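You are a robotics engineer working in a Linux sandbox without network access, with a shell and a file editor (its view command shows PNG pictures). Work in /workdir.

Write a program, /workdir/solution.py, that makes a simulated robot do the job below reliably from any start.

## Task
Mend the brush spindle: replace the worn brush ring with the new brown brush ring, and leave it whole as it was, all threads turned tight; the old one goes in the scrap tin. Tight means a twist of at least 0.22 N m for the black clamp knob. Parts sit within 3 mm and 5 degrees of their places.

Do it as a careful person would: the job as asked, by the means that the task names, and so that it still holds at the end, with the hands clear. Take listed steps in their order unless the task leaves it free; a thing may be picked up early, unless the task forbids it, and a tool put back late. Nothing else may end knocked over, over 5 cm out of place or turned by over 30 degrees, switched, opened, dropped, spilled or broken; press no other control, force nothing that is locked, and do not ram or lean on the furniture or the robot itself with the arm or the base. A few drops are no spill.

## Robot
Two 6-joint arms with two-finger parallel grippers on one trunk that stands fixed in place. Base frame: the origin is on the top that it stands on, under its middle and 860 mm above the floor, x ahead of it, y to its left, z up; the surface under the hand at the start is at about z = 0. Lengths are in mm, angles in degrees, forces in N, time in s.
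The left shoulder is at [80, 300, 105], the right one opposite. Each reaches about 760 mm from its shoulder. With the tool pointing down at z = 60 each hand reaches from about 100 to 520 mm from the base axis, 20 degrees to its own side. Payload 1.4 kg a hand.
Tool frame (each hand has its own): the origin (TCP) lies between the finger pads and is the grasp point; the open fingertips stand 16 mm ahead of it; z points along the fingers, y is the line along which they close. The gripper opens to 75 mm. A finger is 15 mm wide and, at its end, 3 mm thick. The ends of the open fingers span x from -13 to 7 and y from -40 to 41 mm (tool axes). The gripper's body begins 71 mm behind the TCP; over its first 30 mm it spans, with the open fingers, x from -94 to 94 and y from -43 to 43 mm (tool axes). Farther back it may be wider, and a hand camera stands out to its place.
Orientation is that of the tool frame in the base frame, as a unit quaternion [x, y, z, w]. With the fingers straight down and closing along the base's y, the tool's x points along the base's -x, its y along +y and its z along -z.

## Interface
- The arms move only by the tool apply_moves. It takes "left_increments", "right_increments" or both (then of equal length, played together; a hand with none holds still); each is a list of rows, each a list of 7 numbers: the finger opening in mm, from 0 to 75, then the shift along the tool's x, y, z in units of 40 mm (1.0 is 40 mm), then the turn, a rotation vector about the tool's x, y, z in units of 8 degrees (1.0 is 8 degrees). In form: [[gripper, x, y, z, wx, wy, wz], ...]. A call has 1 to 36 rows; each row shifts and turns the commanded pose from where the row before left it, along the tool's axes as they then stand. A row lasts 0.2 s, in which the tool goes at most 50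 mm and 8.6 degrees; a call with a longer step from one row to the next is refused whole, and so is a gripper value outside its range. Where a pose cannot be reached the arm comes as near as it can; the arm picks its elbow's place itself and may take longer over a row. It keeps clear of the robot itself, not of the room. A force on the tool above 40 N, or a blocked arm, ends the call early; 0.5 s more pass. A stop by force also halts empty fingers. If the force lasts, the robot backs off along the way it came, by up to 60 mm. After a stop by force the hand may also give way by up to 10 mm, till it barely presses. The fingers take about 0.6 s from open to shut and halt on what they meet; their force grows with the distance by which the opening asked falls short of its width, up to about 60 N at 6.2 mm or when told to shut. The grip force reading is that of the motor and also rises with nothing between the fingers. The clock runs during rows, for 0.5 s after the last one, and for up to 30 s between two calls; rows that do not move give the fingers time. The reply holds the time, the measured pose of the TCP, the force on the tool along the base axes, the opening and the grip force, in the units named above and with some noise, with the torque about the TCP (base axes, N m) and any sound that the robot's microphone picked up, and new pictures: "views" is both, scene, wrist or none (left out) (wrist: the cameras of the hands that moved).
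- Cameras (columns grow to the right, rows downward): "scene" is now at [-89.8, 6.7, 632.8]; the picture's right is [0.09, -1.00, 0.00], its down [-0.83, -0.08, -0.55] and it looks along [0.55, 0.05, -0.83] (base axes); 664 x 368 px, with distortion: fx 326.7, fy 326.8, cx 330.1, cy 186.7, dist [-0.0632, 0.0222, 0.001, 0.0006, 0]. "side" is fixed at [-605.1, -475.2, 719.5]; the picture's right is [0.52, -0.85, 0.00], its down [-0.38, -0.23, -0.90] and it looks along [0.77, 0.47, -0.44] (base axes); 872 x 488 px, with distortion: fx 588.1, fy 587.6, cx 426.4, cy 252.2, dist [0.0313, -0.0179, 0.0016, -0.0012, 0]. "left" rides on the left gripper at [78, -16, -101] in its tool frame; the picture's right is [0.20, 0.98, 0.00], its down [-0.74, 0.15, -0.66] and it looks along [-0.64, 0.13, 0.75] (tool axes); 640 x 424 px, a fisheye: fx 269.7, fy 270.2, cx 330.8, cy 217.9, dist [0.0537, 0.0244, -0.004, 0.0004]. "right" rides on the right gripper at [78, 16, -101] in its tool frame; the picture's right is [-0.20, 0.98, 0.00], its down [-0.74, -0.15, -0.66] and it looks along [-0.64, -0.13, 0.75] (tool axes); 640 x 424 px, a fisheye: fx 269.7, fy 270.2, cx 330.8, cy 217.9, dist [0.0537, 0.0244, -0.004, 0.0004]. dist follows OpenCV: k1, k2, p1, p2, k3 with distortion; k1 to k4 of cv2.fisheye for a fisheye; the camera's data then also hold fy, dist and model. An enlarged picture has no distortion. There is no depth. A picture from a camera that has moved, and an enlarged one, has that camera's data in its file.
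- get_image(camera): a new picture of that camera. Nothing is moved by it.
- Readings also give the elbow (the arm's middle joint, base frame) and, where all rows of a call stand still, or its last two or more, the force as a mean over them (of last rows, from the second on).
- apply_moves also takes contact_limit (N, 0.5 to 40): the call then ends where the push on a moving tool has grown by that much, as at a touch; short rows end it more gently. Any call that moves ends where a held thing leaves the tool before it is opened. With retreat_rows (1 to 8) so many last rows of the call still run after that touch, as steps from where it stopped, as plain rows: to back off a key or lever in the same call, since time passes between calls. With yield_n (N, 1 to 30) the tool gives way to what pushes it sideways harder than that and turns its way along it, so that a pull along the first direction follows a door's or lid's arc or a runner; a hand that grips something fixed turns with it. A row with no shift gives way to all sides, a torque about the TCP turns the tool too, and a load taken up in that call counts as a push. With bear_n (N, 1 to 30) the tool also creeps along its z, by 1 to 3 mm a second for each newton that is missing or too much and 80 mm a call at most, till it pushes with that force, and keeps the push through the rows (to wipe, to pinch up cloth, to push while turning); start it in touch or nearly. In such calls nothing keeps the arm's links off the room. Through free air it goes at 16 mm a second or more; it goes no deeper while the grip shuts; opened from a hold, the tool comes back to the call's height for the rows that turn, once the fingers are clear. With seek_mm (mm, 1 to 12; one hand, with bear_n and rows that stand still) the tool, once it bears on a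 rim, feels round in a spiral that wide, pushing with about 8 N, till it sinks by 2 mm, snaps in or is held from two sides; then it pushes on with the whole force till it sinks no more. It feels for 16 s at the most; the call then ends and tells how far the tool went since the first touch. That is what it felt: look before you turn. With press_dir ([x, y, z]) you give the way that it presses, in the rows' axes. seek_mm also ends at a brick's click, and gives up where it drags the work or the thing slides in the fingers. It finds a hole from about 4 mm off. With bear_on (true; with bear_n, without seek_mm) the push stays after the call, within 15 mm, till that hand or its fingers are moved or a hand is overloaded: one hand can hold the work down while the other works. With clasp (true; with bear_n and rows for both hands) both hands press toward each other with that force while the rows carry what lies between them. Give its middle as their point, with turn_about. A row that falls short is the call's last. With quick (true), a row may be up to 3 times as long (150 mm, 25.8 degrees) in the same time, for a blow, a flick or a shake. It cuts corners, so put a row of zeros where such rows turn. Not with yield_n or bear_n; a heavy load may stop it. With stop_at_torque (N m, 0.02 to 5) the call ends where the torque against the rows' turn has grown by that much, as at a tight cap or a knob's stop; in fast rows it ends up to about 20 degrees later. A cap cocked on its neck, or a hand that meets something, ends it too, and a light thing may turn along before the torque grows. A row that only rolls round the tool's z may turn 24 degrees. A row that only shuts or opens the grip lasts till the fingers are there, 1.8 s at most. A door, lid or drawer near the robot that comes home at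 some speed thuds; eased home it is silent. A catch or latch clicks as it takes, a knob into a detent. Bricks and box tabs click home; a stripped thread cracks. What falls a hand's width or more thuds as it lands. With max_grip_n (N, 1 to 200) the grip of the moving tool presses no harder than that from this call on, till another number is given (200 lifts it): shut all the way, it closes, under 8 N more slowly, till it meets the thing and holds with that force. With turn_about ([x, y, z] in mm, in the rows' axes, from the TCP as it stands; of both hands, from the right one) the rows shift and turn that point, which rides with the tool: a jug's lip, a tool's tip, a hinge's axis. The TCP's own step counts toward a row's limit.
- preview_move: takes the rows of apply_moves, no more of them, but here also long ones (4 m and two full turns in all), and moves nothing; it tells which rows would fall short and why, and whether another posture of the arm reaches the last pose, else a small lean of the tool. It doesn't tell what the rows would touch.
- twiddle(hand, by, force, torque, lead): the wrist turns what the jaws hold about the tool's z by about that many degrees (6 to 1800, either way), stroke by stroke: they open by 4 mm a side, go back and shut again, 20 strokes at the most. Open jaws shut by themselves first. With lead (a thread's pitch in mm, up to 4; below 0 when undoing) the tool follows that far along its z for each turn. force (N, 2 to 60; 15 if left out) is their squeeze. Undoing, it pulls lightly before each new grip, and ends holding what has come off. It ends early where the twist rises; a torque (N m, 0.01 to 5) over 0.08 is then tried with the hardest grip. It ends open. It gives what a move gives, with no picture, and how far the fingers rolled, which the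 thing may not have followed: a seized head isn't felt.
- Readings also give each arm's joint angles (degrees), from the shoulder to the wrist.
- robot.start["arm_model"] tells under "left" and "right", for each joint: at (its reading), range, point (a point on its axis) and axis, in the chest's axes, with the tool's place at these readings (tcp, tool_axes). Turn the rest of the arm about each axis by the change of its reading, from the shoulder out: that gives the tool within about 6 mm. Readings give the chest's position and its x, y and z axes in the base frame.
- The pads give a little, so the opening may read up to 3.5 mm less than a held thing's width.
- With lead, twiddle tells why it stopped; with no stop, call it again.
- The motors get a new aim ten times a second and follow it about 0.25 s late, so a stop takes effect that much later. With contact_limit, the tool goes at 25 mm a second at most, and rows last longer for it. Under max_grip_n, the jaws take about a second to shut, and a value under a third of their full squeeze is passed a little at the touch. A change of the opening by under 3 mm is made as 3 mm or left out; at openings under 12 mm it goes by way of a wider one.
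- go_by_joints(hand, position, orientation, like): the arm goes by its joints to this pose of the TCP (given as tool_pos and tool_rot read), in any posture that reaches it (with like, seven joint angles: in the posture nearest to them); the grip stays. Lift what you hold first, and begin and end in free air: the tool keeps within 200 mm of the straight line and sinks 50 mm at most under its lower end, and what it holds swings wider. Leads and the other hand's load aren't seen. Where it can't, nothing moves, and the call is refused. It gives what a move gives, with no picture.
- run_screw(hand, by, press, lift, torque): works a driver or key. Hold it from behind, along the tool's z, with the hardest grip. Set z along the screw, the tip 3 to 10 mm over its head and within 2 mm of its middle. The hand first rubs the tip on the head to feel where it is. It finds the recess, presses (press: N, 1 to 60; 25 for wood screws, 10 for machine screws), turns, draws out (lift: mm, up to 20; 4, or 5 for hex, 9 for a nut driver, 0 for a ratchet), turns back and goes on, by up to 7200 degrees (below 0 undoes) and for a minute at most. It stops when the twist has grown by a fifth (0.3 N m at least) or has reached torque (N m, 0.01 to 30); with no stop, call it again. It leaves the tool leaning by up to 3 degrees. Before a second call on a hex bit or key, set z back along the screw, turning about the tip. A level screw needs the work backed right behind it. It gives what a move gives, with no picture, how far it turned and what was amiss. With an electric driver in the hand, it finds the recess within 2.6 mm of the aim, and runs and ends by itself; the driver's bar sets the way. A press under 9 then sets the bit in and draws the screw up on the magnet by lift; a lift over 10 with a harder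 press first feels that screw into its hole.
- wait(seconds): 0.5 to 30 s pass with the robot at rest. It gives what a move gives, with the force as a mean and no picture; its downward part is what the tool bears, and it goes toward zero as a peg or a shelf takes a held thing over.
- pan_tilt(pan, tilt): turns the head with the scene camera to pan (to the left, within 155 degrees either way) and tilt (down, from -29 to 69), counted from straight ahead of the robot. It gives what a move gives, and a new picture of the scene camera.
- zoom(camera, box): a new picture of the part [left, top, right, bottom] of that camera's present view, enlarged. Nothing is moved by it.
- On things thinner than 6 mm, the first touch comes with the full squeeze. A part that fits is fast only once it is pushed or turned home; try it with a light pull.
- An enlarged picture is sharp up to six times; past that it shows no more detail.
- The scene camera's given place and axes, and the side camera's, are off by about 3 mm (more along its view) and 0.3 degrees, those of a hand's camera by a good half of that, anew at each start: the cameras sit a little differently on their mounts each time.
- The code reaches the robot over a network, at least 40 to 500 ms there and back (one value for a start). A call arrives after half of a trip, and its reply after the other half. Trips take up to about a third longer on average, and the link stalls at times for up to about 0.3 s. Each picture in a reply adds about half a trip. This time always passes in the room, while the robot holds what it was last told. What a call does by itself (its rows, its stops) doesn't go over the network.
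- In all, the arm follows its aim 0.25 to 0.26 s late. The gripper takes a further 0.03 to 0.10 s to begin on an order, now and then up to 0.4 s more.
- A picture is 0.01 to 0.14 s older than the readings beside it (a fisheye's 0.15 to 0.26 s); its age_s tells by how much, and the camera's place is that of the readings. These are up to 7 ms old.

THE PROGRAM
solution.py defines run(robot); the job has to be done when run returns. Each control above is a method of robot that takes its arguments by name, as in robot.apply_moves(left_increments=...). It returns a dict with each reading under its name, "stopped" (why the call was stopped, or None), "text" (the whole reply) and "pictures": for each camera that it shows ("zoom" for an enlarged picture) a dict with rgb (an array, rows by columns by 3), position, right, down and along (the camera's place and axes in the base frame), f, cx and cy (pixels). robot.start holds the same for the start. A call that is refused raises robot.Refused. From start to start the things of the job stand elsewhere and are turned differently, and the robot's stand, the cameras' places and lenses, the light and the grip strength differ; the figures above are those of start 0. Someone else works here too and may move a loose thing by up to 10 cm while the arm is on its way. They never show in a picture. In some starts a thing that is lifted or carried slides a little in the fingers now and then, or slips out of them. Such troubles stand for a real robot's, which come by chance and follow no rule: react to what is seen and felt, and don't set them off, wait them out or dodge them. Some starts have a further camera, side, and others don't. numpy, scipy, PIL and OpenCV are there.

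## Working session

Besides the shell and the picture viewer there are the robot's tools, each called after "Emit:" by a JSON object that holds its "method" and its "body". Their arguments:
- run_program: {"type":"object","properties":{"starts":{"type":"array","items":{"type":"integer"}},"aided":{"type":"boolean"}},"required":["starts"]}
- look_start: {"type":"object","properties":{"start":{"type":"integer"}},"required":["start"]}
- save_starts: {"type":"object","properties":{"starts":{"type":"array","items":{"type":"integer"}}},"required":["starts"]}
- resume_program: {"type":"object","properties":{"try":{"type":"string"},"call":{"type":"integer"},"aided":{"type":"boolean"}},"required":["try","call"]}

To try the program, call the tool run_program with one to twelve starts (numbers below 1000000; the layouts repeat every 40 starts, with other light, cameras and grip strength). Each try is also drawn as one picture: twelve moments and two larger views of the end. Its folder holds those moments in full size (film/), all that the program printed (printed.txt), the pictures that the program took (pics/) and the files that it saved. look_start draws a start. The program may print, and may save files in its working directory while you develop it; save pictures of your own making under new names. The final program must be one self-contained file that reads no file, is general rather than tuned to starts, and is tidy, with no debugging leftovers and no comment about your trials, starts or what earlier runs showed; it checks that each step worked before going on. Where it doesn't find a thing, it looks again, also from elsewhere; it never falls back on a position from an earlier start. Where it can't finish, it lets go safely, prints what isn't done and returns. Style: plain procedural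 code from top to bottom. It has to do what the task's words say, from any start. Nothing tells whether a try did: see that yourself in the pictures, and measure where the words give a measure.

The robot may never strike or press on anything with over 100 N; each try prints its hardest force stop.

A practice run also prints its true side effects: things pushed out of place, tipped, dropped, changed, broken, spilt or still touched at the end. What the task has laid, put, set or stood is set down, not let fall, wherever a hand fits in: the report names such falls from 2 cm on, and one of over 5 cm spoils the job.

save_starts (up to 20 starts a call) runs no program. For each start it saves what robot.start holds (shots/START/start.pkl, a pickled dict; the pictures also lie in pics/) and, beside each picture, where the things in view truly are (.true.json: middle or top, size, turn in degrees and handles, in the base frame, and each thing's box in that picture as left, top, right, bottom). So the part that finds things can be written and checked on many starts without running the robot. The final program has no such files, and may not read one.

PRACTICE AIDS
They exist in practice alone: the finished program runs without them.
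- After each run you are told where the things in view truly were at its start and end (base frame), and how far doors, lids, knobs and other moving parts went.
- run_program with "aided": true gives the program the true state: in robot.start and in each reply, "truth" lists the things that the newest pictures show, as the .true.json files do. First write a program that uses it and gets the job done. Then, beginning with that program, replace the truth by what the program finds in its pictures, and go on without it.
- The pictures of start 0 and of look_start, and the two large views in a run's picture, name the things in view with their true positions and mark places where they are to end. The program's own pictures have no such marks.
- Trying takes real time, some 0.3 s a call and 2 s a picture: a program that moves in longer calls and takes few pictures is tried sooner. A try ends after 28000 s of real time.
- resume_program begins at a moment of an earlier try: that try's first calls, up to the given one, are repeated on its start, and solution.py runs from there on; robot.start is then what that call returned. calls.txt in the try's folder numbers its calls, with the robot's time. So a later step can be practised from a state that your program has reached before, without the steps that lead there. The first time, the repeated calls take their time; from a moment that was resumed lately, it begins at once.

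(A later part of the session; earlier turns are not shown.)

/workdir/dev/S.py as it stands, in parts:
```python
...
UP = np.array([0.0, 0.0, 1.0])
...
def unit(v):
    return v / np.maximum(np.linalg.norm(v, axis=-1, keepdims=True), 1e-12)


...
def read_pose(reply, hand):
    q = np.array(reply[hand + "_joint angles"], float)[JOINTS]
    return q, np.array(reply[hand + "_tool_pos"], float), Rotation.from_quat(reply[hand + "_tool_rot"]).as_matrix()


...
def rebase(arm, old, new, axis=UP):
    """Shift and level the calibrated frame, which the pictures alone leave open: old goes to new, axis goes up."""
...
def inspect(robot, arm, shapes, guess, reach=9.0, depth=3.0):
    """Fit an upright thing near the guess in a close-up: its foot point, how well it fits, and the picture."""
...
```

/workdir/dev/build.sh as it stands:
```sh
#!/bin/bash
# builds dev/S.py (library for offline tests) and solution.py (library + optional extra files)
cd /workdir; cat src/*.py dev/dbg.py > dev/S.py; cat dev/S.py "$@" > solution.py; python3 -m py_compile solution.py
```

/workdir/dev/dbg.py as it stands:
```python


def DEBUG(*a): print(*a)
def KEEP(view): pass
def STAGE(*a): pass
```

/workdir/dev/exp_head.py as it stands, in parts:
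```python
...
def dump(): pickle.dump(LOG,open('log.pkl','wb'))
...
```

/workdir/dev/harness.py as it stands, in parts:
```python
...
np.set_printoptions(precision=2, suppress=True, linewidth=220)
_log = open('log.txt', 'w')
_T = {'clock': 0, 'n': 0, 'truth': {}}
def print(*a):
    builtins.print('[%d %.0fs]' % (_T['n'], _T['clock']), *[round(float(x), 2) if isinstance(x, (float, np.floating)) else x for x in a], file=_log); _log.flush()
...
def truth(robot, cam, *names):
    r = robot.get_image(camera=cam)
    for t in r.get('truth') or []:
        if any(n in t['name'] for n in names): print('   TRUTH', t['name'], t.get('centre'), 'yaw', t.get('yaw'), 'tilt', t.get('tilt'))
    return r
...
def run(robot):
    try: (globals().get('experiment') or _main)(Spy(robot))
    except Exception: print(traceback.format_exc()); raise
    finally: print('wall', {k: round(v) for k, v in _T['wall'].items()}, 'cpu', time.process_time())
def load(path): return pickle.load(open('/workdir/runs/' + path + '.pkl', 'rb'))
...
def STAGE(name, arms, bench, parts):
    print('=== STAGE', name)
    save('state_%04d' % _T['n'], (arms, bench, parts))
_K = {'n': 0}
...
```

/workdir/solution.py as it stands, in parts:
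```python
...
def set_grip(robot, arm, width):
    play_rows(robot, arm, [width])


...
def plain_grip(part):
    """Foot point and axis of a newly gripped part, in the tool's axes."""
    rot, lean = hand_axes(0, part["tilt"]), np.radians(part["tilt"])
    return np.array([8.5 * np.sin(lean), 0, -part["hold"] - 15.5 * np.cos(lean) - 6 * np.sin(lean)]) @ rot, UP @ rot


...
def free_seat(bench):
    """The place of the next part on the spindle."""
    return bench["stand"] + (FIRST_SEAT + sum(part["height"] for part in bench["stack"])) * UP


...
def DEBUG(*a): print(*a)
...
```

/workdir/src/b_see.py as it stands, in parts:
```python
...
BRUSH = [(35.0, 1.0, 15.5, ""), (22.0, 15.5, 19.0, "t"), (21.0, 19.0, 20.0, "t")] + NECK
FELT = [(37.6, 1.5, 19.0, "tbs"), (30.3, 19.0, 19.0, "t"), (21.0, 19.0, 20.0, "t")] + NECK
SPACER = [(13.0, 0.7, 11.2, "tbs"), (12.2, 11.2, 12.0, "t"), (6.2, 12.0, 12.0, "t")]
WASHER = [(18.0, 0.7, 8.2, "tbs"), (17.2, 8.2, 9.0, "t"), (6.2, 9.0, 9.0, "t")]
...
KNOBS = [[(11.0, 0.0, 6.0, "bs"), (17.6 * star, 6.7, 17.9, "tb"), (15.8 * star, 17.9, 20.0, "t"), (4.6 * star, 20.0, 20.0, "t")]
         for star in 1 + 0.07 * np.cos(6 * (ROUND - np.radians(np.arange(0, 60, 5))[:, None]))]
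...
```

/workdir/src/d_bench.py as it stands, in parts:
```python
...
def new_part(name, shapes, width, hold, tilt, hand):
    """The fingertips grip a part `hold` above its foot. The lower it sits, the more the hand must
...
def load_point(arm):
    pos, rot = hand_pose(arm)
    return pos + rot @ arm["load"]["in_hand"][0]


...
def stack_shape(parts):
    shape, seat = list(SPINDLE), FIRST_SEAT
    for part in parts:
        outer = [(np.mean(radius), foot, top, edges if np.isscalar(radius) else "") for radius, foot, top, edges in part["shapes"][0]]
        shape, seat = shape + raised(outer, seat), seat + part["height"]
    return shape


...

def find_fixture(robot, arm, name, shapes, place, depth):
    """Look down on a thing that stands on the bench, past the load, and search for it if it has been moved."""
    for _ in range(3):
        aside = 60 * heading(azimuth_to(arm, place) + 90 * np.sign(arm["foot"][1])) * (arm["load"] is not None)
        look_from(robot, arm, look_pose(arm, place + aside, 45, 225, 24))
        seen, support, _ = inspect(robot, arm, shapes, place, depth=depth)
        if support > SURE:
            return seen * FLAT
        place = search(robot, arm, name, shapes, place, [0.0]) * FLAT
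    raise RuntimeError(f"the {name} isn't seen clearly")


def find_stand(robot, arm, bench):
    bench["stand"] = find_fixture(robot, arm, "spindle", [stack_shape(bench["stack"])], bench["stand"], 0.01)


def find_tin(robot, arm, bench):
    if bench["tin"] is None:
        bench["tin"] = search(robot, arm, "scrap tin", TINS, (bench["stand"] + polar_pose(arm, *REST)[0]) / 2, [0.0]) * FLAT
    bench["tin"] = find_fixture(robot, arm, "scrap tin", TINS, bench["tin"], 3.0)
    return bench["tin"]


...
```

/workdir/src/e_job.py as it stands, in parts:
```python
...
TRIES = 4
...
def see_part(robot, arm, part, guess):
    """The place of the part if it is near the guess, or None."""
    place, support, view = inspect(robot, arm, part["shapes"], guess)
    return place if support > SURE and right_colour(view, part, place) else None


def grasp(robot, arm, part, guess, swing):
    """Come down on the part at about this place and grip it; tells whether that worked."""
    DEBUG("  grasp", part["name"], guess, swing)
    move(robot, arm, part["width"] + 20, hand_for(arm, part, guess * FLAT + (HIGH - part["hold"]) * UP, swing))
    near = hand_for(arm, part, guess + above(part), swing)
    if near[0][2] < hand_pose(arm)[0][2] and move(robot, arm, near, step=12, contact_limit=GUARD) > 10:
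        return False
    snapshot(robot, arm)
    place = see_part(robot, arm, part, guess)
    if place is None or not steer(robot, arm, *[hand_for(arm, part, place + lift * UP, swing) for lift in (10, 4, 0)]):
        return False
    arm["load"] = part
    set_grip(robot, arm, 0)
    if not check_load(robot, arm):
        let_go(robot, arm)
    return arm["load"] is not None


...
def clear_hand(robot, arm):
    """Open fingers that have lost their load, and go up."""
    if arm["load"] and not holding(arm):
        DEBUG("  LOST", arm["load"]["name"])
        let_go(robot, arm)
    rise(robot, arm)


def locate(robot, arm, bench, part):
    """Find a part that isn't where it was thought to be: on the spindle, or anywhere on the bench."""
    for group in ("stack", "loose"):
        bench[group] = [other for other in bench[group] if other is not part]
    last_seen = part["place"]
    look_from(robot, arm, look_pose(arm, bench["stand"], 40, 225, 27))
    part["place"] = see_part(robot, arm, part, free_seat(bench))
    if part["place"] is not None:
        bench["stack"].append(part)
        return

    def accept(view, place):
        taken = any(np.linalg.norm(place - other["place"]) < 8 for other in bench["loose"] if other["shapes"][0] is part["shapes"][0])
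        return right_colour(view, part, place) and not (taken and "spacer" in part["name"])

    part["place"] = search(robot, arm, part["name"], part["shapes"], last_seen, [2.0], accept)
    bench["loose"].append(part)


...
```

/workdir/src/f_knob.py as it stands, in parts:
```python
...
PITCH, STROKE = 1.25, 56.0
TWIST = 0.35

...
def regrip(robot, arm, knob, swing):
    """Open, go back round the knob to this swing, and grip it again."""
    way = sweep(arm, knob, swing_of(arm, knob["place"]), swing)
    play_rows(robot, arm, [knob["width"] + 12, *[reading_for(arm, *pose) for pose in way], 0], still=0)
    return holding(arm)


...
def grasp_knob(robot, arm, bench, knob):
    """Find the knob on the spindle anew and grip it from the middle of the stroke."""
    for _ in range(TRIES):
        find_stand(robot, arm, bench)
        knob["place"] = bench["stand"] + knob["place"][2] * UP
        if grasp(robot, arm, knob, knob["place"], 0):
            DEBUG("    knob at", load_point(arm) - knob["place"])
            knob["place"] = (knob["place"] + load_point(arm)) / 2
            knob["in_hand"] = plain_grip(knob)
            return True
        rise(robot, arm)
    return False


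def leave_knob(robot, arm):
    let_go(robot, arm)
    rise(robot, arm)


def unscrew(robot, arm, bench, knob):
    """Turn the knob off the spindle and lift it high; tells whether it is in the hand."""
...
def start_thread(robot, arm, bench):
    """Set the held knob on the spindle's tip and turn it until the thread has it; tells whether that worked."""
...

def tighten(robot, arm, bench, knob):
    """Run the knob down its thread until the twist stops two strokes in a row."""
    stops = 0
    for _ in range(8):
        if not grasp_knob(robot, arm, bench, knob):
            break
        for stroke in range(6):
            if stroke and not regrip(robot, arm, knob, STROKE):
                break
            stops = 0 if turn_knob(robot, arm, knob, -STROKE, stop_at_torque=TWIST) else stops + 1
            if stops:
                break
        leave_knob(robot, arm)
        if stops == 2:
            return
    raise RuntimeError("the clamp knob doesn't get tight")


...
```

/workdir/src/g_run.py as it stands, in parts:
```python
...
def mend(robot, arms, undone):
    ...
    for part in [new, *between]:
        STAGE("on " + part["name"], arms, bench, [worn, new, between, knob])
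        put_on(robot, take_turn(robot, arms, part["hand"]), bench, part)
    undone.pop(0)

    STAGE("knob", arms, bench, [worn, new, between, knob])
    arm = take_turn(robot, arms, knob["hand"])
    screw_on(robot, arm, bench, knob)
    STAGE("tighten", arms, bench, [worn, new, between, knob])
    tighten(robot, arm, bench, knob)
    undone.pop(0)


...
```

```bash
cd /workdir; ls src; python3 - <<'EOF'
def sub(path, old, new, count=1):
    s=open(path).read()
    if old not in s: print('MISSING', path, old[:50]); return
    open(path,'w').write(s.replace(old,new,count))
sub('src/d_bench.py','def find_fixture(robot, arm, name, shapes, place):','def find_fixture(robot, arm, name, shapes, place, depth):')
sub('src/d_bench.py','inspect(robot, arm, shapes, place, depth=0.01)','inspect(robot, arm, shapes, place, depth=depth)')
sub('src/d_bench.py','[stack_shape(bench["stack"])], bench["stand"])','[stack_shape(bench["stack"])], bench["stand"], 0.01)')
sub('src/d_bench.py','TINS, bench["tin"])','TINS, bench["tin"], 3.0)')
EOF
cat > dev/e4.py <<'EOF'
def experiment(robot):
    arms = load('009_start11/arms')
    S = np.array([295., 75, 0])
    for (h, a), axis in zip(sorted(arms.items()), ((0.005, 0.010, 1), (0.018, -0.009, 1))):
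        a.update(level=np.eye(3), load=None, reply=robot.start, views=[], grip=0 if h == 'left' else 75)
        a['aim'] = read_pose(robot.start, h)[1:]
        rebase(a, S + 100 * UP, S + 100 * UP, unit(np.array(axis, float)))
    worn = new_part("worn ring", [BRUSH], 32, 22, 50, "left")
    between = [new_part("lower spacer", [SPACER], 26, 3, 44, "right"), new_part("black ring", [BRUSH], 32, 22, 33, "right"),
               new_part("upper spacer", [SPACER], 26, 3, 30, "right"), new_part("felt ring", [FELT], 32, 22, 30, "right"),
               new_part("washer", [WASHER], 36, 2, 25, "left")]
    knob = new_part("clamp knob", KNOBS, 36, 4, 12, "left")
    bench = {"stand": S, "tin": np.array([340, 225, 0.]), "stack": [worn, *between], "loose": [], "lanes": []}
    arm = arms['left']; arm['load'] = knob
    global turn_knob
    plain = turn_knob
    def turn_knob(*a, **k):
        r = plain(*a, **k); truth(robot, 'left', 'clamp knob', 'stand'); return r
    truth(robot, 'left', 'clamp knob', 'stand'); print(load_point(arm))
    ok = start_thread(robot, arm, bench); print('started', ok)
    bench["stack"].append(knob); leave_knob(robot, arm)
    truth(robot, 'left', 'clamp knob', 'stand')
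    tighten(robot, arm, bench, knob)
    truth(robot, 'left', 'clamp knob', 'stand')
EOF
cat >> dev/harness.py <<'EOF'
_K = {'n': 0}
def KEEP(view):
    _K['n'] += 1
    if view['lens'].get('model') != 'fisheye' or _K['n'] > 0:
        os.makedirs('views', exist_ok=True)
        v = {k: x for k, x in view.items() if not isinstance(k, tuple) and k not in ('rgb', 'marks', 'pixels', 'rays')}
        v['jpg'] = cv2.imencode('.jpg', view['rgb'], [cv2.IMWRITE_JPEG_QUALITY, 97])[1]
        v['truth'] = [(t['name'], t['centre'], t.get('yaw'), t.get('tilt')) for t in _T['last'].get('truth') or [] if 'centre' in t and any(k in t['name'] for k in ('ring', 'clamp', 'stand', 'spacer', 'tin'))]
        _K.setdefault('f', open('views.pkl', 'wb')) if 'f' not in _K else 0
        pickle.dump((_T['n'], v), _K['f']); _K['f'].flush()
EOF
sed -i "/os.makedirs('views', exist_ok=True)/d" dev/harness.py
dev/build.sh dev/harness.py dev/e4.py && echo built; df -h /workdir | tail -1
```

```text
a_kin.py
b_see.py
c_move.py
d_bench.py
e_job.py
f_knob.py
g_run.py
built
/dev/vda        252G  2.6G   79G   4% /
```

Emit:
{"method": "resume_program", "body": {"try": "009_start11", "call": 115, "aided": true}}

```text
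start 11: the program ran to its end; ended at 538 s after 158 calls; force stops 0; side effects: none; picture: runs/011_start11/film.png
truly, at the start (base frame, mm): polisher spindle stand middle [295.0, 75.0, 80.0], turned -90.0 degrees; brown brush ring middle [285.0, -182.0, 20.0], turned -87.0 degrees; black brush ring middle [295.0, 75.0, 82.0], turned -90.0 degrees; felt buffing ring middle [295.0, 75.0, 125.0], turned -90.0 degrees; steel clamp washer middle [295.0, 75.0, 145.0], turned -90.0 degrees; black clamp knob middle [295.0, 75.0, 160.0], turned -90.0 degrees; worn brush ring middle [295.0, 75.0, 40.0], turned -90.0 degrees; scrap top [340.0, 225.0, 4.0], turned -90.0 degrees; scrap tin middle [340.0, 225.0, 14.0], turned -90.0 degrees; kitchen scale middle [320.0, 390.0, 9.0], turned -90.0 degrees; nail brush middle [520.0, 410.0, 18.0], turned 100.0 degrees; kitchen scale tare button middle [234.0, 335.0, 19.0], slid to -0.0 (shut 0.0, open 2.0); peg jaw middle [562.0, -254.0, 9.0], turned to -0.0 degrees (shut 0.0, open 17.0); sprung peg middle [571.0, -251.0, 9.0], turned 93.0 degrees; peg jaw middle [584.0, -253.0, 9.0], turned to -0.0 degrees (shut 0.0, open 17.0); sprung peg middle [593.0, -251.0, 9.0], turned 87.0 degrees
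truly, at the end (base frame, mm): polisher spindle stand middle [295.0, 75.0, 80.0], turned -90.0 degrees; brown brush ring middle [285.0, -182.0, 20.0], turned -87.0 degrees; black brush ring middle [295.0, 75.0, 82.0], turned -90.0 degrees; felt buffing ring middle [295.0, 75.0, 125.0], turned -90.0 degrees; steel clamp washer middle [295.0, 75.0, 145.0], turned -90.0 degrees; black clamp knob middle [295.0, 75.0, 160.0], turned -47.0 degrees; worn brush ring middle [295.0, 75.0, 40.0], turned -90.0 degrees; scrap top [340.0, 225.0, 4.0], turned -90.0 degrees; scrap tin middle [340.0, 225.0, 14.0], turned -90.0 degrees; brush tray middle [278.0, -135.0, 7.0], turned -87.0 degrees; steam press heat dial middle [232.0, -555.0, 36.0], turned to 0.0 degrees (shut 0.0, open 270.0); kitchen scale tare button middle [234.0, 335.0, 19.0], slid to -0.0 (shut 0.0, open 2.0); laundry tablet middle [568.0, 22.0, 10.0], turned 92.0 degrees; lid middle [620.0, 180.0, 201.0], turned -90.0 degrees; laundry tablet middle [567.0, -25.0, 10.0], turned 88.0 degrees; peg jaw middle [562.0, -254.0, 9.0], turned to -0.0 degrees (shut 0.0, open 17.0)
truly, parts that move: kitchen scale tare button slides from 0 (shut) to 2 (open) mm: -0 at the start, -0 to -0 on the way, -0 at the end; peg jaw turns from 0 (shut) to 17 (open) degrees: -0 at the start, -0 to -0 on the way, -0 at the end; peg jaw turns from 0 (shut) to 17 (open) degrees: -0 at the start, -0 to -0 on the way, -0 at the end; peg jaw turns from 0 (shut) to 17 (open) degrees: -0 at the start, -0 to -0 on the way, -0 at the end; steam press heat dial turns from 0 (shut) to 270 (open) degrees: 0 at the start, 0 to 0 on the way, 0 at the end; peg jaw turns from 0 (shut) to 17 (open) degrees: -0 at the start, -0 to -0 on the way, -0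 at the end
```

```bash
cd /workdir; cut -c1-210 runs/011_start11/log.txt; grep -n "torque" runs/011_start11/trace.txt | tail -4 | cut -c1-700
```

```text
[1 0s]    TRUTH polisher spindle stand [295.0, 75.0, 80.0] yaw -90.0 tilt 0
[1 0s]    TRUTH black clamp knob [291.0, 71.0, 188.0] yaw -17.0 tilt 1
[1 0s] [294.73  70.71 177.94]
[4 276s]     inspect [295.  75.   0.] -> [293.86  75.59  -0.  ] score 0.62 support 0.44
[7 279s]     load [ 5.38 -0.17 -0.28] lean [ 0.89 -0.21  0.  ] score 0.61 support 0.54 w 34.3
[8 279s]     hover [ 0.55 -0.27  0.  ] 0.46
[13 286s]     steer 5 [ 0.46 -0.96 -0.07]
[16 288s]     touch [293.8   76.07 157.94] behind 4.88 F [0.9, -0.1, 4.6]
[17 293s]     stroke -110.88 152.67 off [ 0.16 -0.77  4.61] w 33.7 F [0.8, 0.3, 2.4] M 0.05
[18 293s]    TRUTH polisher spindle stand [295.0, 75.0, 80.0] yaw -90.0 tilt 0
[18 293s]    TRUTH black clamp knob [295.0, 75.0, 167.0] yaw -134.0 tilt 0
[20 295s]     pull 0.48
[21 296s] started True
[24 298s]    TRUTH polisher spindle stand [295.0, 75.0, 80.0] yaw -90.0 tilt 0
[24 298s]    TRUTH black clamp knob [295.0, 75.0, 167.0] yaw -135.0 tilt 0
[27 301s]     inspect [293.25  75.69   0.  ] -> [294.31  75.63  -0.  ] score 0.67 support 0.46
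[27 301s]   grasp clamp knob [294.31  75.63 157.52] 0
[30 303s]     inspect [294.31  75.63 157.52] -> [294.35  75.24 156.58] score 0.68 support 0.69
[35 309s]     steer 5 [ 0.8  -0.1   0.29]
[37 310s]     load [-0.49 -0.98  0.69] lean [-0.25 -0.42  0.  ] score 0.56 support 0.62 w 34.7
[37 310s]     knob at [ 0.23  0.37 -0.27]
[38 313s]     stroke -55.0 157.2 off [-0.1   0.03 -0.72] w 34.7 F [1.7, -2.0, 1.8] M 0.02
[39 313s]    TRUTH polisher spindle stand [295.0, 75.0, 80.0] yaw -90.0 tilt 0
[39 313s]    TRUTH black clamp knob [295.0, 75.0, 167.0] yaw 170.0 tilt 0
[41 322s]     stroke -111.02 156.81 off [-0.88 -0.6   0.59] w 34.7 F [-0.5, 1.1, -0.3] M 0.07
[42 322s]    TRUTH polisher spindle stand [295.0, 75.0, 80.0] yaw -90.0 tilt 0
[42 322s]    TRUTH black clamp knob [295.0, 75.0, 166.0] yaw 59.0 tilt 0
[44 331s]     stroke -111.33 156.42 off [-0.79 -0.22  1.18] w 34.7 F [1.4, -2.0, 1.5] M 0.07
[45 331s]    TRUTH polisher spindle stand [295.0, 75.0, 80.0] yaw -90.0 tilt 0
[45 331s]    TRUTH black clamp knob [295.0, 75.0, 166.0] yaw -52.0 tilt 0
[47 340s]     stroke -111.17 156.04 off [-0.8  -0.49  0.51] w 34.7 F [2.3, 0.0, 2.2] M 0.04
[48 340s]    TRUTH polisher spindle stand [295.0, 75.0, 80.0] yaw -90.0 tilt 0
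[48 340s]    TRUTH black clamp knob [295.0, 75.0, 166.0] yaw -163.0 tilt 0
[50 350s]     stroke -110.78 155.65 off [-0.63 -0.12  0.23] w 34.3 F [1.7, 0.0, 2.0] M 0.06
[51 350s]    TRUTH polisher spindle stand [295.0, 75.0, 80.0] yaw -90.0 tilt 0
[51 350s]    TRUTH black clamp knob [295.0, 75.0, 165.0] yaw 86.0 tilt 0
[53 359s]     stroke -111.2 155.27 off [-0.67 -0.06  0.88] w 33.7 F [-0.1, 1.8, 0.9] M 0.07
[54 359s]    TRUTH polisher spindle stand [295.0, 75.0, 80.0] yaw -90.0 tilt 0
[54 359s]    TRUTH black clamp knob [295.0, 75.0, 165.0] yaw -27.0 tilt 0
[59 364s]     inspect [294.31  75.63  -0.  ] -> [293.94  75.89  -0.  ] score 0.68 support 0.46
[59 364s]   grasp clamp knob [293.94  75.89 155.27] 0
[62 366s]     inspect [293.94  75.89 155.27] -> [294.24  75.23 154.65] score 0.7 support 0.61
[67 372s]     steer 5 [ 1.21  0.18 -0.35]
[69 373s]     load [ 1.03 -0.54  0.76] lean [-0.4  -1.45 -0.  ] score 0.63 support 0.6 w 34.7
[69 373s]     knob at [-0.41  1.32  0.64]
[70 376s]     stroke -54.9 155.39 off [-0.4  -1.45 -0.24] w 34.7 F [1.2, 0.1, 2.0] M 0.06
[71 376s]    TRUTH polisher spindle stand [295.0, 75.0, 80.0] yaw -90.0 tilt 0
[71 376s]    TRUTH black clamp knob [295.0, 75.0, 165.0] yaw -82.0 tilt 0
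[73 386s]     stroke -110.73 155.01 off [-0.2  -0.36  1.3 ] w 34.7 F [2.4, -1.1, 3.7] M 0.08
[74 386s]    TRUTH polisher spindle stand [295.0, 75.0, 80.0] yaw -90.0 tilt 0
[74 386s]    TRUTH black clamp knob [295.0, 75.0, 164.0] yaw 167.0 tilt 0
[76 395s]     stroke -111.05 154.62 off [-0.27 -0.57  1.55] w 34.7 F [1.0, 1.3, 1.0] M 0.04
[77 395s]    TRUTH polisher spindle stand [295.0, 75.0, 80.0] yaw -90.0 tilt 0
[77 395s]    TRUTH black clamp knob [295.0, 75.0, 164.0] yaw 56.0 tilt 0
[79 405s]     stroke -110.98 154.24 off [-0.21 -0.57  0.86] w 34.7 F [1.4, 0.1, 1.5] M 0.06
[80 405s]    TRUTH polisher spindle stand [295.0, 75.0, 80.0] yaw -90.0 tilt 0
[80 405s]    TRUTH black clamp knob [295.0, 75.0, 163.0] yaw -54.0 tilt 0
[82 414s]     stroke -110.71 153.85 off [0.03 0.22 1.37] w 34.3 F [2.4, -0.3, 1.8] M 0.05
[83 414s]    TRUTH polisher spindle stand [295.0, 75.0, 80.0] yaw -90.0 tilt 0
[83 414s]    TRUTH black clamp knob [295.0, 75.0, 163.0] yaw -165.0 tilt 0
[85 423s]     stroke -110.91 153.47 off [-0.03 -0.27  0.82] w 33.7 F [1.4, -0.4, -0.5] M 0.04
[86 423s]    TRUTH polisher spindle stand [295.0, 75.0, 80.0] yaw -90.0 tilt 0
[86 423s]    TRUTH black clamp knob [295.0, 75.0, 163.0] yaw 82.0 tilt 0
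[91 428s]     inspect [293.94  75.89  -0.  ] -> [294.17  75.5   -0.  ] score 0.65 support 0.46
[91 428s]   grasp clamp knob [294.17  75.5  153.47] 0
[94 430s]     inspect [294.17  75.5  153.47] -> [293.59  75.65 153.25] score 0.69 support 0.55
[98 435s]     steer 4 [-0.19 -0.57  0.43]
[100 436s]     load [ 0.53 -0.09  0.71] lean [ 0.61 -1.01 -0.  ] score 0.54 support 0.54 w 34.7
[100 436s]     knob at [-1.13  0.69  0.2 ]
[101 439s]     stroke -55.24 153.38 off [ 0.29 -0.36 -0.57] w 34.7 F [-0.5, 0.4, -0.2] M 0.08
[102 439s]    TRUTH polisher spindle stand [295.0, 75.0, 80.0] yaw -90.0 tilt 0
[102 439s]    TRUTH black clamp knob [295.0, 75.0, 163.0] yaw 27.0 tilt 0
[104 449s]     stroke -110.97 152.99 off [ 0.08 -0.56  0.61] w 34.7 F [1.0, -0.6, 1.4] M 0.06
[105 449s]    TRUTH polisher spindle stand [295.0, 75.0, 80.0] yaw -90.0 tilt 0
[105 449s]    TRUTH black clamp knob [295.0, 75.0, 162.0] yaw -84.0 tilt 0
[107 458s]     stroke -111.12 152.6 off [-0.18 -0.43  0.09] w 34.7 F [1.6, -1.7, 3.5] M 0.09
[108 458s]    TRUTH polisher spindle stand [295.0, 75.0, 80.0] yaw -90.0 tilt 0
[108 458s]    TRUTH black clamp knob [295.0, 75.0, 162.0] yaw 165.0 tilt 0
[110 468s]     stroke -110.75 152.22 off [-0.27 -0.89  0.76] w 34.3 F [2.8, -0.7, 1.9] M 0.08
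[111 468s]    TRUTH polisher spindle stand [295.0, 75.0, 80.0] yaw -90.0 tilt 0
[111 468s]    TRUTH black clamp knob [295.0, 75.0, 161.0] yaw 53.0 tilt 0
[113 477s]     stroke -110.93 151.83 off [-0.13  0.05  0.03] w 34.3 F [1.9, -0.4, -0.2] M 0.02
[114 477s]    TRUTH polisher spindle stand [295.0, 75.0, 80.0] yaw -90.0 tilt 0
[114 477s]    TRUTH black clamp knob [295.0, 75.0, 161.0] yaw -58.0 tilt 0
[116 486s]     stroke -111.29 151.45 off [ 0.02  0.32 -0.2 ] w 33.7 F [1.0, 0.5, -0.5] M 0.06
[117 486s]    TRUTH polisher spindle stand [295.0, 75.0, 80.0] yaw -90.0 tilt 0
[117 486s]    TRUTH black clamp knob [295.0, 75.0, 161.0] yaw -171.0 tilt 0
[122 492s]     inspect [294.17  75.5   -0.  ] -> [294.42  75.43  -0.  ] score 0.67 support 0.48
[122 492s]   grasp clamp knob [294.42  75.43 151.45] 0
[125 494s]     inspect [294.42  75.43 151.45] -> [294.1   75.18 150.7 ] score 0.69 support 0.68
[130 500s]     steer 5 [-0.59 -0.34 -0.62]
[132 502s]     load [ 2.66 -0.34  0.1 ] lean [ 0.22 -1.35 -0.  ] score 0.55 support 0.58 w 34.7
[132 502s]     knob at [-1.06  1.82  0.11]
[133 504s]     stroke -55.33 151.31 off [ 0.02 -1.61 -0.04] w 34.7 F [-0.4, 0.2, -0.2] M 0.07
[134 504s]    TRUTH polisher spindle stand [295.0, 75.0, 80.0] yaw -90.0 tilt 0
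[134 504s]    TRUTH black clamp knob [295.0, 75.0, 160.0] yaw 134.0 tilt 0
[136 514s]     stroke -111.19 150.93 off [ 0.42 -0.5  -0.25] w 34.7 F [-0.7, 0.3, 0.8] M 0.03
[137 514s]    TRUTH polisher spindle stand [295.0, 75.0, 80.0] yaw -90.0 tilt 0
[137 514s]    TRUTH black clamp knob [295.0, 75.0, 160.0] yaw 22.0 tilt 0
[139 522s]   STOPPED stopped in row 9 (left hand): the torque grew by the amount asked; the commanded pose is now the measured one
[139 522s]     stroke -61.32 150.71 off [-0.83 -0.64 -0.03] w 34.7 F [1.4, 0.0, -0.3] M -0.04
[140 522s]    TRUTH polisher spindle stand [295.0, 75.0, 80.0] yaw -90.0 tilt 0
[140 522s]    TRUTH black clamp knob [295.0, 75.0, 160.0] yaw -39.0 tilt 0
[145 526s]     inspect [294.42  75.43  -0.  ] -> [294.38  75.37  -0.  ] score 0.67 support 0.47
[145 526s]   grasp clamp knob [294.38  75.37 150.71] 0
[148 528s]     inspect [294.38  75.37 150.71] -> [294.23  75.32 149.87] score 0.7 support 0.65
[151 532s]     steer 3 [-0.31  0.44  0.41]
[153 534s]     load [ 2.94 -0.35  2.1 ] lean [ 0.44 -1.3   0.  ] score 0.64 support 0.57 w 34.3
[153 534s]     knob at [-1.66  1.45  0.53]
[154 535s]   STOPPED stopped in row 3 (left hand): the torque grew by the amount asked; the commanded pose is now the measured one
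[154 535s]     stroke -3.95 150.96 off [ 1.   -2.45 -2.03] w 34.0 F [0.4, 1.6, 0.3] M -0.02
[155 535s]    TRUTH polisher spindle stand [295.0, 75.0, 80.0] yaw -90.0 tilt 0
[155 535s]    TRUTH black clamp knob [295.0, 75.0, 160.0] yaw -47.0 tilt 0
[158 538s]    TRUTH polisher spindle stand [295.0, 75.0, 80.0] yaw -90.0 tilt 0
[158 538s]    TRUTH black clamp knob [295.0, 75.0, 160.0] yaw -47.0 tilt 0
[158 538s] wall {'get_image': 51, 'apply_moves': 712, 'zoom': 20} cpu 8.32
87:133 apply_moves left {'left_increments': 7, 'stop_at_torque': 0.35} t 504.1 wall 11.8 [288.7, 56.6, 181.1] F [-0.4, 0.2, -0.2] M [0.02, -0.17, 0.07] w 34.7 53.1 q [46.8, 7.7, 0.0, 82.9, 75.7, 77.8, -54.8] []
89:136 apply_moves left {'left_increments': 14, 'stop_at_torque': 0.35} t 513.6 wall 19.4 [289.3, 57.7, 180.5] F [-0.7, 0.3, 0.8] M [0.21, 0.36, 0.03] w 34.7 53.0 q [46.5, 7.6, 0.0, 83.0, 75.7, 77.7, -55.1] []
91:139 apply_moves left {'left_increments': 14, 'stop_at_torque': 0.35} t 521.8 wall 11.6 [286.7, 57.5, 180.8] F [1.4, 0.0, -0.3] M [-0.09, 0.13, -0.04] w 34.7 53.0 q [46.0, 6.9, 0.0, 84.1, 70.6, 86.6, -6.2] ['stopped in row 9 (left hand): the torque grew by the amount asked; the commanded pose is now the measured one']
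100:154 apply_moves left {'left_increments': 7, 'stop_at_torque': 0.35} t 535.1 wall 6.0 [288.0, 55.3, 179.1] F [0.4, 1.6, 0.3] M [0.05, -0.04, -0.02] w 34.0 52.1 q [46.2, 6.9, 0.0, 84.6, 69.7, 87.3, -4.3] ['stopped in row 3 (left hand): the torque grew by the amount asked; the commanded pose is now the measured one']
```

```bash
cd /workdir; python3 - <<'EOF'
def sub(path, old, new, count=1):
    s=open(path).read()
    if old not in s: print('MISSING', path, old[:50]); return
    open(path,'w').write(s.replace(old,new,count))
sub('src/e_job.py','''    arm["load"] = part
    set_grip(robot, arm, 0)''','''    arm["load"], part["place"] = part, place
    set_grip(robot, arm, 0)''')
sub('src/f_knob.py','''            DEBUG("    knob at", load_point(arm) - knob["place"])
            knob["place"] = (knob["place"] + load_point(arm)) / 2
            knob["in_hand"] = plain_grip(knob)
''','''            knob["place"], knob["in_hand"] = bench["stand"] + knob["place"][2] * UP, plain_grip(knob)
''')
s=open('src/f_knob.py').read()
a=s.index('def tighten')
s=s[:a]+'''def run_down(robot, arm, bench, knob):
    """Turn the knob down its thread until the twist stops two strokes in a row; tells whether it is seated then."""
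    stops = 0
    for _ in range(10):
        if not grasp_knob(robot, arm, bench, knob):
            return False
        for stroke in range(6):
            if stroke and not regrip(robot, arm, knob, STROKE):
                break
            stops = 0 if turn_knob(robot, arm, knob, -STROKE, stop_at_torque=TWIST) else stops + 1
            if stops:
                break
        leave_knob(robot, arm)
        if stops == 2:
            return knob["place"][2] + knob["height"] < free_seat(bench)[2] + 2.5
    return False


def screw_on(robot, arm, bench, knob):
    for _ in range(TRIES):
        if unscrew(robot, arm, bench, knob) and start_thread(robot, arm, bench):
            bench["stack"].append(knob)
            leave_knob(robot, arm)
            if run_down(robot, arm, bench, knob):
                return
        clear_hand(robot, arm)
        locate(robot, arm, bench, knob)
    raise RuntimeError("the clamp knob can't be screwed tight")
'''
s=s.replace('TWIST = 0.35','TWIST = 0.33')
open('src/f_knob.py','w').write(s)
sub('src/g_run.py','''    STAGE("tighten", arms, bench, [worn, new, between, knob])
    tighten(robot, arm, bench, knob)
''','''    STAGE("done", arms, bench, [worn, new, between, knob])
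''')
sub('src/e_job.py','''    part["place"] = see_part(robot, arm, part, free_seat(bench))
    if part["place"] is not None:
        bench["stack"].append(part)
        return
''','''    for lift in (0, 6) if "knob" in part["name"] else (0,):
        part["place"] = see_part(robot, arm, part, free_seat(bench) + lift * UP)
        if part["place"] is not None:
            bench["stack"].append(part)
            return
''')
sub('dev/harness.py',"'cpu', time.process_time())","'cpu', time.process_time(), 'rss', __import__('resource').getrusage(0).ru_maxrss // 1000)")
sub('dev/harness.py',"""    print('=== STAGE', name)
""","""    print('=== STAGE', name, 'real', round(time.time() - _T0))
""")
sub('dev/harness.py',"_log = open","_T0 = time.time()\n_log = open")
EOF
dev/build.sh dev/harness.py && python3 -m pyflakes solution.py 2>/dev/null | head
```

```text
(no output)
```

Emit:
{"method": "run_program", "body": {"starts": [1,2,3,4], "aided": true}}

```text
start 1: the program ran to its end; ended at 712 s after 372 calls; force stops 1, the hardest at 40 N; side effects: sp spacer1 is still touched; press head is still touched; picture: runs/012_start1/film.png
truly, at the start (base frame, mm): polisher spindle stand middle [245.0, 125.0, 80.0], turned -90.0 degrees; brown brush ring middle [285.0, -146.0, 20.0], turned -83.0 degrees; black brush ring middle [245.0, 125.0, 82.0], turned -90.0 degrees; felt buffing ring middle [245.0, 125.0, 125.0], turned -90.0 degrees; steel clamp washer middle [245.0, 125.0, 145.0], turned -90.0 degrees; black clamp knob middle [245.0, 125.0, 160.0], turned -90.0 degrees; worn brush ring middle [245.0, 125.0, 40.0], turned -90.0 degrees; scrap top [290.0, 275.0, 4.0], turned -90.0 degrees; scrap tin middle [290.0, 275.0, 14.0], turned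 -90.0 degrees; peg jaw middle [512.0, -204.0, 9.0], turned to -0.0 degrees (shut 0.0, open 17.0); sprung peg middle [521.0, -201.0, 9.0], turned 93.0 degrees; laundry liquid bottle middle [570.0, 230.0, 104.0], turned -90.0 degrees; distilled water bottle middle [580.0, 340.0, 99.0], turned -100.0 degrees; peg jaw middle [511.0, -121.0, 9.0], turned to -0.0 degrees (shut 0.0, open 17.0); sprung peg middle [521.0, -119.0, 9.0], turned 87.0 degrees; nail brush middle [470.0, 460.0, 18.0], turned 100.0 degrees
truly, at the end (base frame, mm): polisher spindle stand middle [245.0, 125.0, 80.0], turned -90.0 degrees; brown brush ring middle [285.0, -146.0, 20.0], turned -83.0 degrees; red spacer middle [427.0, -352.0, 168.0], turned -155.0 degrees; black brush ring middle [346.0, -259.0, 16.0], turned -149.0 degrees; red spacer middle [233.0, -51.0, 10.0], turned -101.0 degrees; felt buffing ring middle [323.0, -47.0, 20.0], turned -112.0 degrees; steel clamp washer middle [392.0, 176.0, 5.0], turned -66.0 degrees; black clamp knob middle [137.0, 38.0, 10.0], turned -114.0 degrees; worn brush ring middle [245.0, 125.0, 40.0], turned -90.0 degrees; scrap top [290.0, 275.0, 4.0], turned -90.0 degrees; scrap tin middle [290.0, 275.0, 14.0], turned -90.0 degrees; peg jaw middle [512.0, -204.0, 9.0], turned to -0.0 degrees (shut 0.0, open 17.0); kitchen scale middle [270.0, 440.0, 9.0], turned -90.0 degrees; sprung peg middle [521.0, -201.0, 9.0], turned 93.0 degrees; kitchen scale tare button middle [184.0, 385.0, 19.0], slid to -0.0 (shut 0.0, open 2.0); peg jaw middle [534.0, -203.0, 9.0], turned to -0.0 degrees (shut 0.0, open 17.0)
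truly, parts that move: peg jaw turns from 0 (shut) to 17 (open) degrees: -0 at the start, -0 to -0 on the way, -0 at the end; peg jaw turns from 0 (shut) to 17 (open) degrees: -0 at the start, -0 to -0 on the way, -0 at the end; kitchen scale tare button slides from 0 (shut) to 2 (open) mm: -0 at the start, -0 to -0 on the way, -0 at the end; peg jaw turns from 0 (shut) to 17 (open) degrees: -0 at the start, -0 to -0 on the way, -0 at the end; steam press heat dial turns from 0 (shut) to 270 (open) degrees: 0 at the start, 0 to 0 on the way, 0 at the end; peg jaw turns from 0 (shut) to 17 (open) degrees: -0 at the start, -0 to -0 on the way, -0 at the end; steam press head turns from 0 (shut) to 55 (open) degrees: 54.8 at the start, 54.8 to 54.8 on the way, 54.8 at the end; peg jaw turns from 0 (shut) to 17 (open) degrees: -0 at the start, -0 to -0 on the way, -0 at the end

start 2: the program ran to its end; ended at 774 s after 586 calls; force stops 0; side effects: sp brown is still touched; picture: runs/012_start2/film.png
truly, at the start (base frame, mm): polisher spindle stand middle [295.0, 75.0, 80.0], turned -90.0 degrees; brown brush ring middle [351.0, -204.0, 20.0], turned -92.0 degrees; black brush ring middle [295.0, 75.0, 82.0], turned -90.0 degrees; felt buffing ring middle [295.0, 75.0, 125.0], turned -90.0 degrees; steel clamp washer middle [295.0, 75.0, 145.0], turned -90.0 degrees; black clamp knob middle [295.0, 75.0, 160.0], turned -90.0 degrees; worn brush ring middle [295.0, 75.0, 40.0], turned -90.0 degrees; scrap top [340.0, 225.0, 4.0], turned -90.0 degrees; scrap tin middle [340.0, 225.0, 14.0], turned -90.0 degrees; kitchen scale middle [320.0, 390.0, 9.0], turned -90.0 degrees; brush tray middle [348.0, -157.0, 7.0], turned -92.0 degrees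; nail brush middle [520.0, 410.0, 18.0], turned 100.0 degrees; kitchen scale tare button middle [234.0, 335.0, 19.0], slid to -0.0 (shut 0.0, open 2.0); peg jaw middle [562.0, -254.0, 9.0], turned to -0.0 degrees (shut 0.0, open 17.0); sprung peg middle [571.0, -251.0, 9.0], turned 93.0 degrees; distilled water bottle middle [630.0, 290.0, 99.0], turned -100.0 degrees
truly, at the end (base frame, mm): polisher spindle stand middle [295.0, 75.0, 80.0], turned -90.0 degrees; brown brush ring middle [307.0, 81.0, 195.0], turned -66.0 degrees; red spacer middle [405.0, -301.0, 6.0], turned -149.0 degrees; black brush ring middle [323.0, -362.0, 16.0], turned -161.0 degrees; red spacer middle [386.0, -121.0, 10.0], turned -118.0 degrees; felt buffing ring middle [287.0, -107.0, 20.0], turned -105.0 degrees; steel clamp washer middle [414.0, 119.0, 5.0], turned -72.0 degrees; black clamp knob middle [173.0, 18.0, 10.0], turned -113.0 degrees; worn brush ring middle [359.0, 225.0, 20.0], turned -58.0 degrees; scrap top [340.0, 225.0, 4.0], turned -90.0 degrees; kitchen scale middle [320.0, 390.0, 9.0], turned -90.0 degrees; kitchen scale tare button middle [234.0, 335.0, 19.0], slid to -0.0 (shut 0.0, open 2.0); scrap tin middle [340.0, 225.0, 14.0], turned -90.0 degrees; nail brush middle [520.0, 410.0, 18.0], turned 100.0 degrees; lid middle [630.0, 290.0, 191.0], turned -100.0 degrees; brush tray middle [348.0, -157.0, 7.0], turned -92.0 degrees
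truly, parts that move: kitchen scale tare button slides from 0 (shut) to 2 (open) mm: -0 at the start, -0 to -0 on the way, -0 at the end; peg jaw turns from 0 (shut) to 17 (open) degrees: -0 at the start, -0 to -0 on the way, -0 at the end; peg jaw turns from 0 (shut) to 17 (open) degrees: -0 at the start, -0 to -0 on the way, -0 at the end; peg jaw turns from 0 (shut) to 17 (open) degrees: -0 at the start, -0 to -0 on the way, -0 at the end; peg jaw turns from 0 (shut) to 17 (open) degrees: -0 at the start, -0 to -0 on the way, -0 at the end; steam press heat dial turns from 0 (shut) to 270 (open) degrees: 0 at the start, 0 to 0 on the way, 0 at the end; peg jaw turns from 0 (shut) to 17 (open) degrees: -0 at the start, -0 to -0 on the way, -0 at the end

start 3: the program ran to its end; ended at 756 s after 592 calls; force stops 0; side effects: sp brown is still touched; picture: runs/012_start3/film.png
truly, at the start (base frame, mm): polisher spindle stand middle [295.0, 75.0, 80.0], turned -90.0 degrees; brown brush ring middle [291.0, -211.0, 20.0], turned -82.0 degrees; black brush ring middle [295.0, 75.0, 82.0], turned -90.0 degrees; felt buffing ring middle [295.0, 75.0, 125.0], turned -90.0 degrees; steel clamp washer middle [295.0, 75.0, 145.0], turned -90.0 degrees; black clamp knob middle [295.0, 75.0, 160.0], turned -90.0 degrees; worn brush ring middle [295.0, 75.0, 40.0], turned -90.0 degrees; scrap top [340.0, 225.0, 4.0], turned -90.0 degrees; scrap tin middle [340.0, 225.0, 14.0], turned -90.0 degrees; kitchen scale middle [320.0, 390.0, 9.0], turned -90.0 degrees; nail brush middle [520.0, 410.0, 18.0], turned 100.0 degrees; kitchen scale tare button middle [234.0, 335.0, 19.0], slid to -0.0 (shut 0.0, open 2.0); peg jaw middle [562.0,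 -254.0, 9.0], turned to -0.0 degrees (shut 0.0, open 17.0); sprung peg middle [571.0, -251.0, 9.0], turned 93.0 degrees; brush tray middle [280.0, -165.0, 7.0], turned -82.0 degrees; peg jaw middle [561.0, -171.0, 9.0], turned to -0.0 degrees (shut 0.0, open 17.0)
truly, at the end (base frame, mm): polisher spindle stand middle [295.0, 75.0, 80.0], turned -90.0 degrees; brown brush ring middle [299.0, 77.0, 191.0], turned -48.0 degrees; red spacer middle [170.0, 107.0, 6.0], turned -72.0 degrees; black brush ring middle [376.0, -320.0, 16.0], turned -148.0 degrees; red spacer middle [382.0, -209.0, 10.0], turned -128.0 degrees; felt buffing ring middle [336.0, -121.0, 20.0], turned -112.0 degrees; steel clamp washer middle [411.0, 119.0, 5.0], turned -86.0 degrees; black clamp knob middle [170.0, 34.0, 10.0], turned -108.0 degrees; worn brush ring middle [346.0, 223.0, 20.0], turned -61.0 degrees; scrap top [340.0, 225.0, 4.0], turned -90.0 degrees; kitchen scale tare button middle [234.0, 335.0, 19.0], slid to -0.0 (shut 0.0, open 2.0); kitchen scale middle [320.0, 390.0, 9.0], turned -90.0 degrees; scrap tin middle [340.0, 225.0, 14.0], turned -90.0 degrees; nail brush middle [520.0, 410.0, 18.0], turned 100.0 degrees; coin middle [250.0, 550.0, 1.0], turned 90.0 degrees; brush tray middle [280.0, -165.0, 7.0], turned -82.0 degrees
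truly, parts that move: kitchen scale tare button slides from 0 (shut) to 2 (open) mm: -0 at the start, -0 to -0 on the way, -0 at the end; peg jaw turns from 0 (shut) to 17 (open) degrees: -0 at the start, -0 to -0 on the way, -0 at the end; peg jaw turns from 0 (shut) to 17 (open) degrees: -0 at the start, -0 to -0 on the way, -0 at the end; steam press heat dial turns from 0 (shut) to 270 (open) degrees: 0 at the start, 0 to 0 on the way, 0 at the end; peg jaw turns from 0 (shut) to 17 (open) degrees: -0 at the start, -0 to -0 on the way, -0 at the end; peg jaw turns from 0 (shut) to 17 (open) degrees: -0 at the start, -0 to -0 on the way, -0 at the end; peg jaw turns from 0 (shut) to 17 (open) degrees: -0 at the start, -0 to -0 on the way, -0 at the end

start 4: the program ran to its end; ended at 645 s after 404 calls; force stops 0; side effects: sp worn is still touched; picture: runs/012_start4/film.png
truly, at the start (base frame, mm): polisher spindle stand middle [295.0, 75.0, 80.0], turned -90.0 degrees; brown brush ring middle [289.0, -178.0, 20.0], turned -91.0 degrees; black brush ring middle [295.0, 75.0, 82.0], turned -90.0 degrees; felt buffing ring middle [295.0, 75.0, 125.0], turned -90.0 degrees; steel clamp washer middle [295.0, 75.0, 145.0], turned -90.0 degrees; black clamp knob middle [295.0, 75.0, 160.0], turned -90.0 degrees; worn brush ring middle [295.0, 75.0, 40.0], turned -90.0 degrees; scrap top [340.0, 225.0, 4.0], turned -90.0 degrees; scrap tin middle [340.0, 225.0, 14.0], turned -90.0 degrees; kitchen scale middle [320.0, 390.0, 9.0], turned -90.0 degrees; kitchen scale tare button middle [234.0, 335.0, 19.0], slid to -0.0 (shut 0.0, open 2.0); nail brush middle [520.0, 410.0, 18.0], turned 100.0 degrees; peg jaw middle [562.0, -254.0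, 9.0], turned to -0.0 degrees (shut 0.0, open 17.0); sprung peg middle [571.0, -251.0, 9.0], turned 93.0 degrees; brush tray middle [285.0, -131.0, 7.0], turned -91.0 degrees; peg jaw middle [561.0, -171.0, 9.0], turned to -0.0 degrees (shut 0.0, open 17.0)
truly, at the end (base frame, mm): polisher spindle stand middle [295.0, 75.0, 80.0], turned -90.0 degrees; brown brush ring middle [289.0, -178.0, 20.0], turned -91.0 degrees; red spacer middle [195.0, 22.0, 6.0], turned -93.0 degrees; black brush ring middle [328.0, -313.0, 16.0], turned -149.0 degrees; red spacer middle [386.0, -179.0, 10.0], turned -127.0 degrees; felt buffing ring middle [345.0, -89.0, 20.0], turned -107.0 degrees; steel clamp washer middle [413.0, 117.0, 5.0], turned -73.0 degrees; black clamp knob middle [164.0, 75.0, 10.0], turned -107.0 degrees; worn brush ring middle [305.0, 324.0, 194.0], turned -42.0 degrees; scrap top [340.0, 225.0, 4.0], turned -90.0 degrees; kitchen scale tare button middle [234.0, 335.0, 19.0], slid to -0.0 (shut 0.0, open 2.0); kitchen scale middle [320.0, 390.0, 9.0], turned -90.0 degrees; scrap tin middle [340.0, 225.0, 14.0], turned -90.0 degrees; brush tray middle [285.0, -131.0, 7.0], turned -91.0 degrees; nail brush middle [520.0, 410.0, 18.0], turned 100.0 degrees; steam press heat dial middle [232.0, -555.0, 36.0], turned to 0.0 degrees (shut 0.0, open 270.0)
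truly, parts that move: kitchen scale tare button slides from 0 (shut) to 2 (open) mm: -0 at the start, -0 to -0 on the way, -0 at the end; peg jaw turns from 0 (shut) to 17 (open) degrees: -0 at the start, -0 to -0 on the way, -0 at the end; peg jaw turns from 0 (shut) to 17 (open) degrees: -0 at the start, -0 to -0 on the way, -0 at the end; steam press heat dial turns from 0 (shut) to 270 (open) degrees: 0 at the start, 0 to 0 on the way, 0 at the end; peg jaw turns from 0 (shut) to 17 (open) degrees: -0 at the start, -0 to -0 on the way, -0 at the end; peg jaw turns from 0 (shut) to 17 (open) degrees: -0 at the start, -0 to -0 on the way, -0 at the end; peg jaw turns from 0 (shut) to 17 (open) degrees: -0 at the start, -0 to -0 on the way, -0 at the end; peg jaw turns from 0 (shut) to 17 (open) degrees: -0 at the start, -0 to -0 on the way, -0 at the end
```

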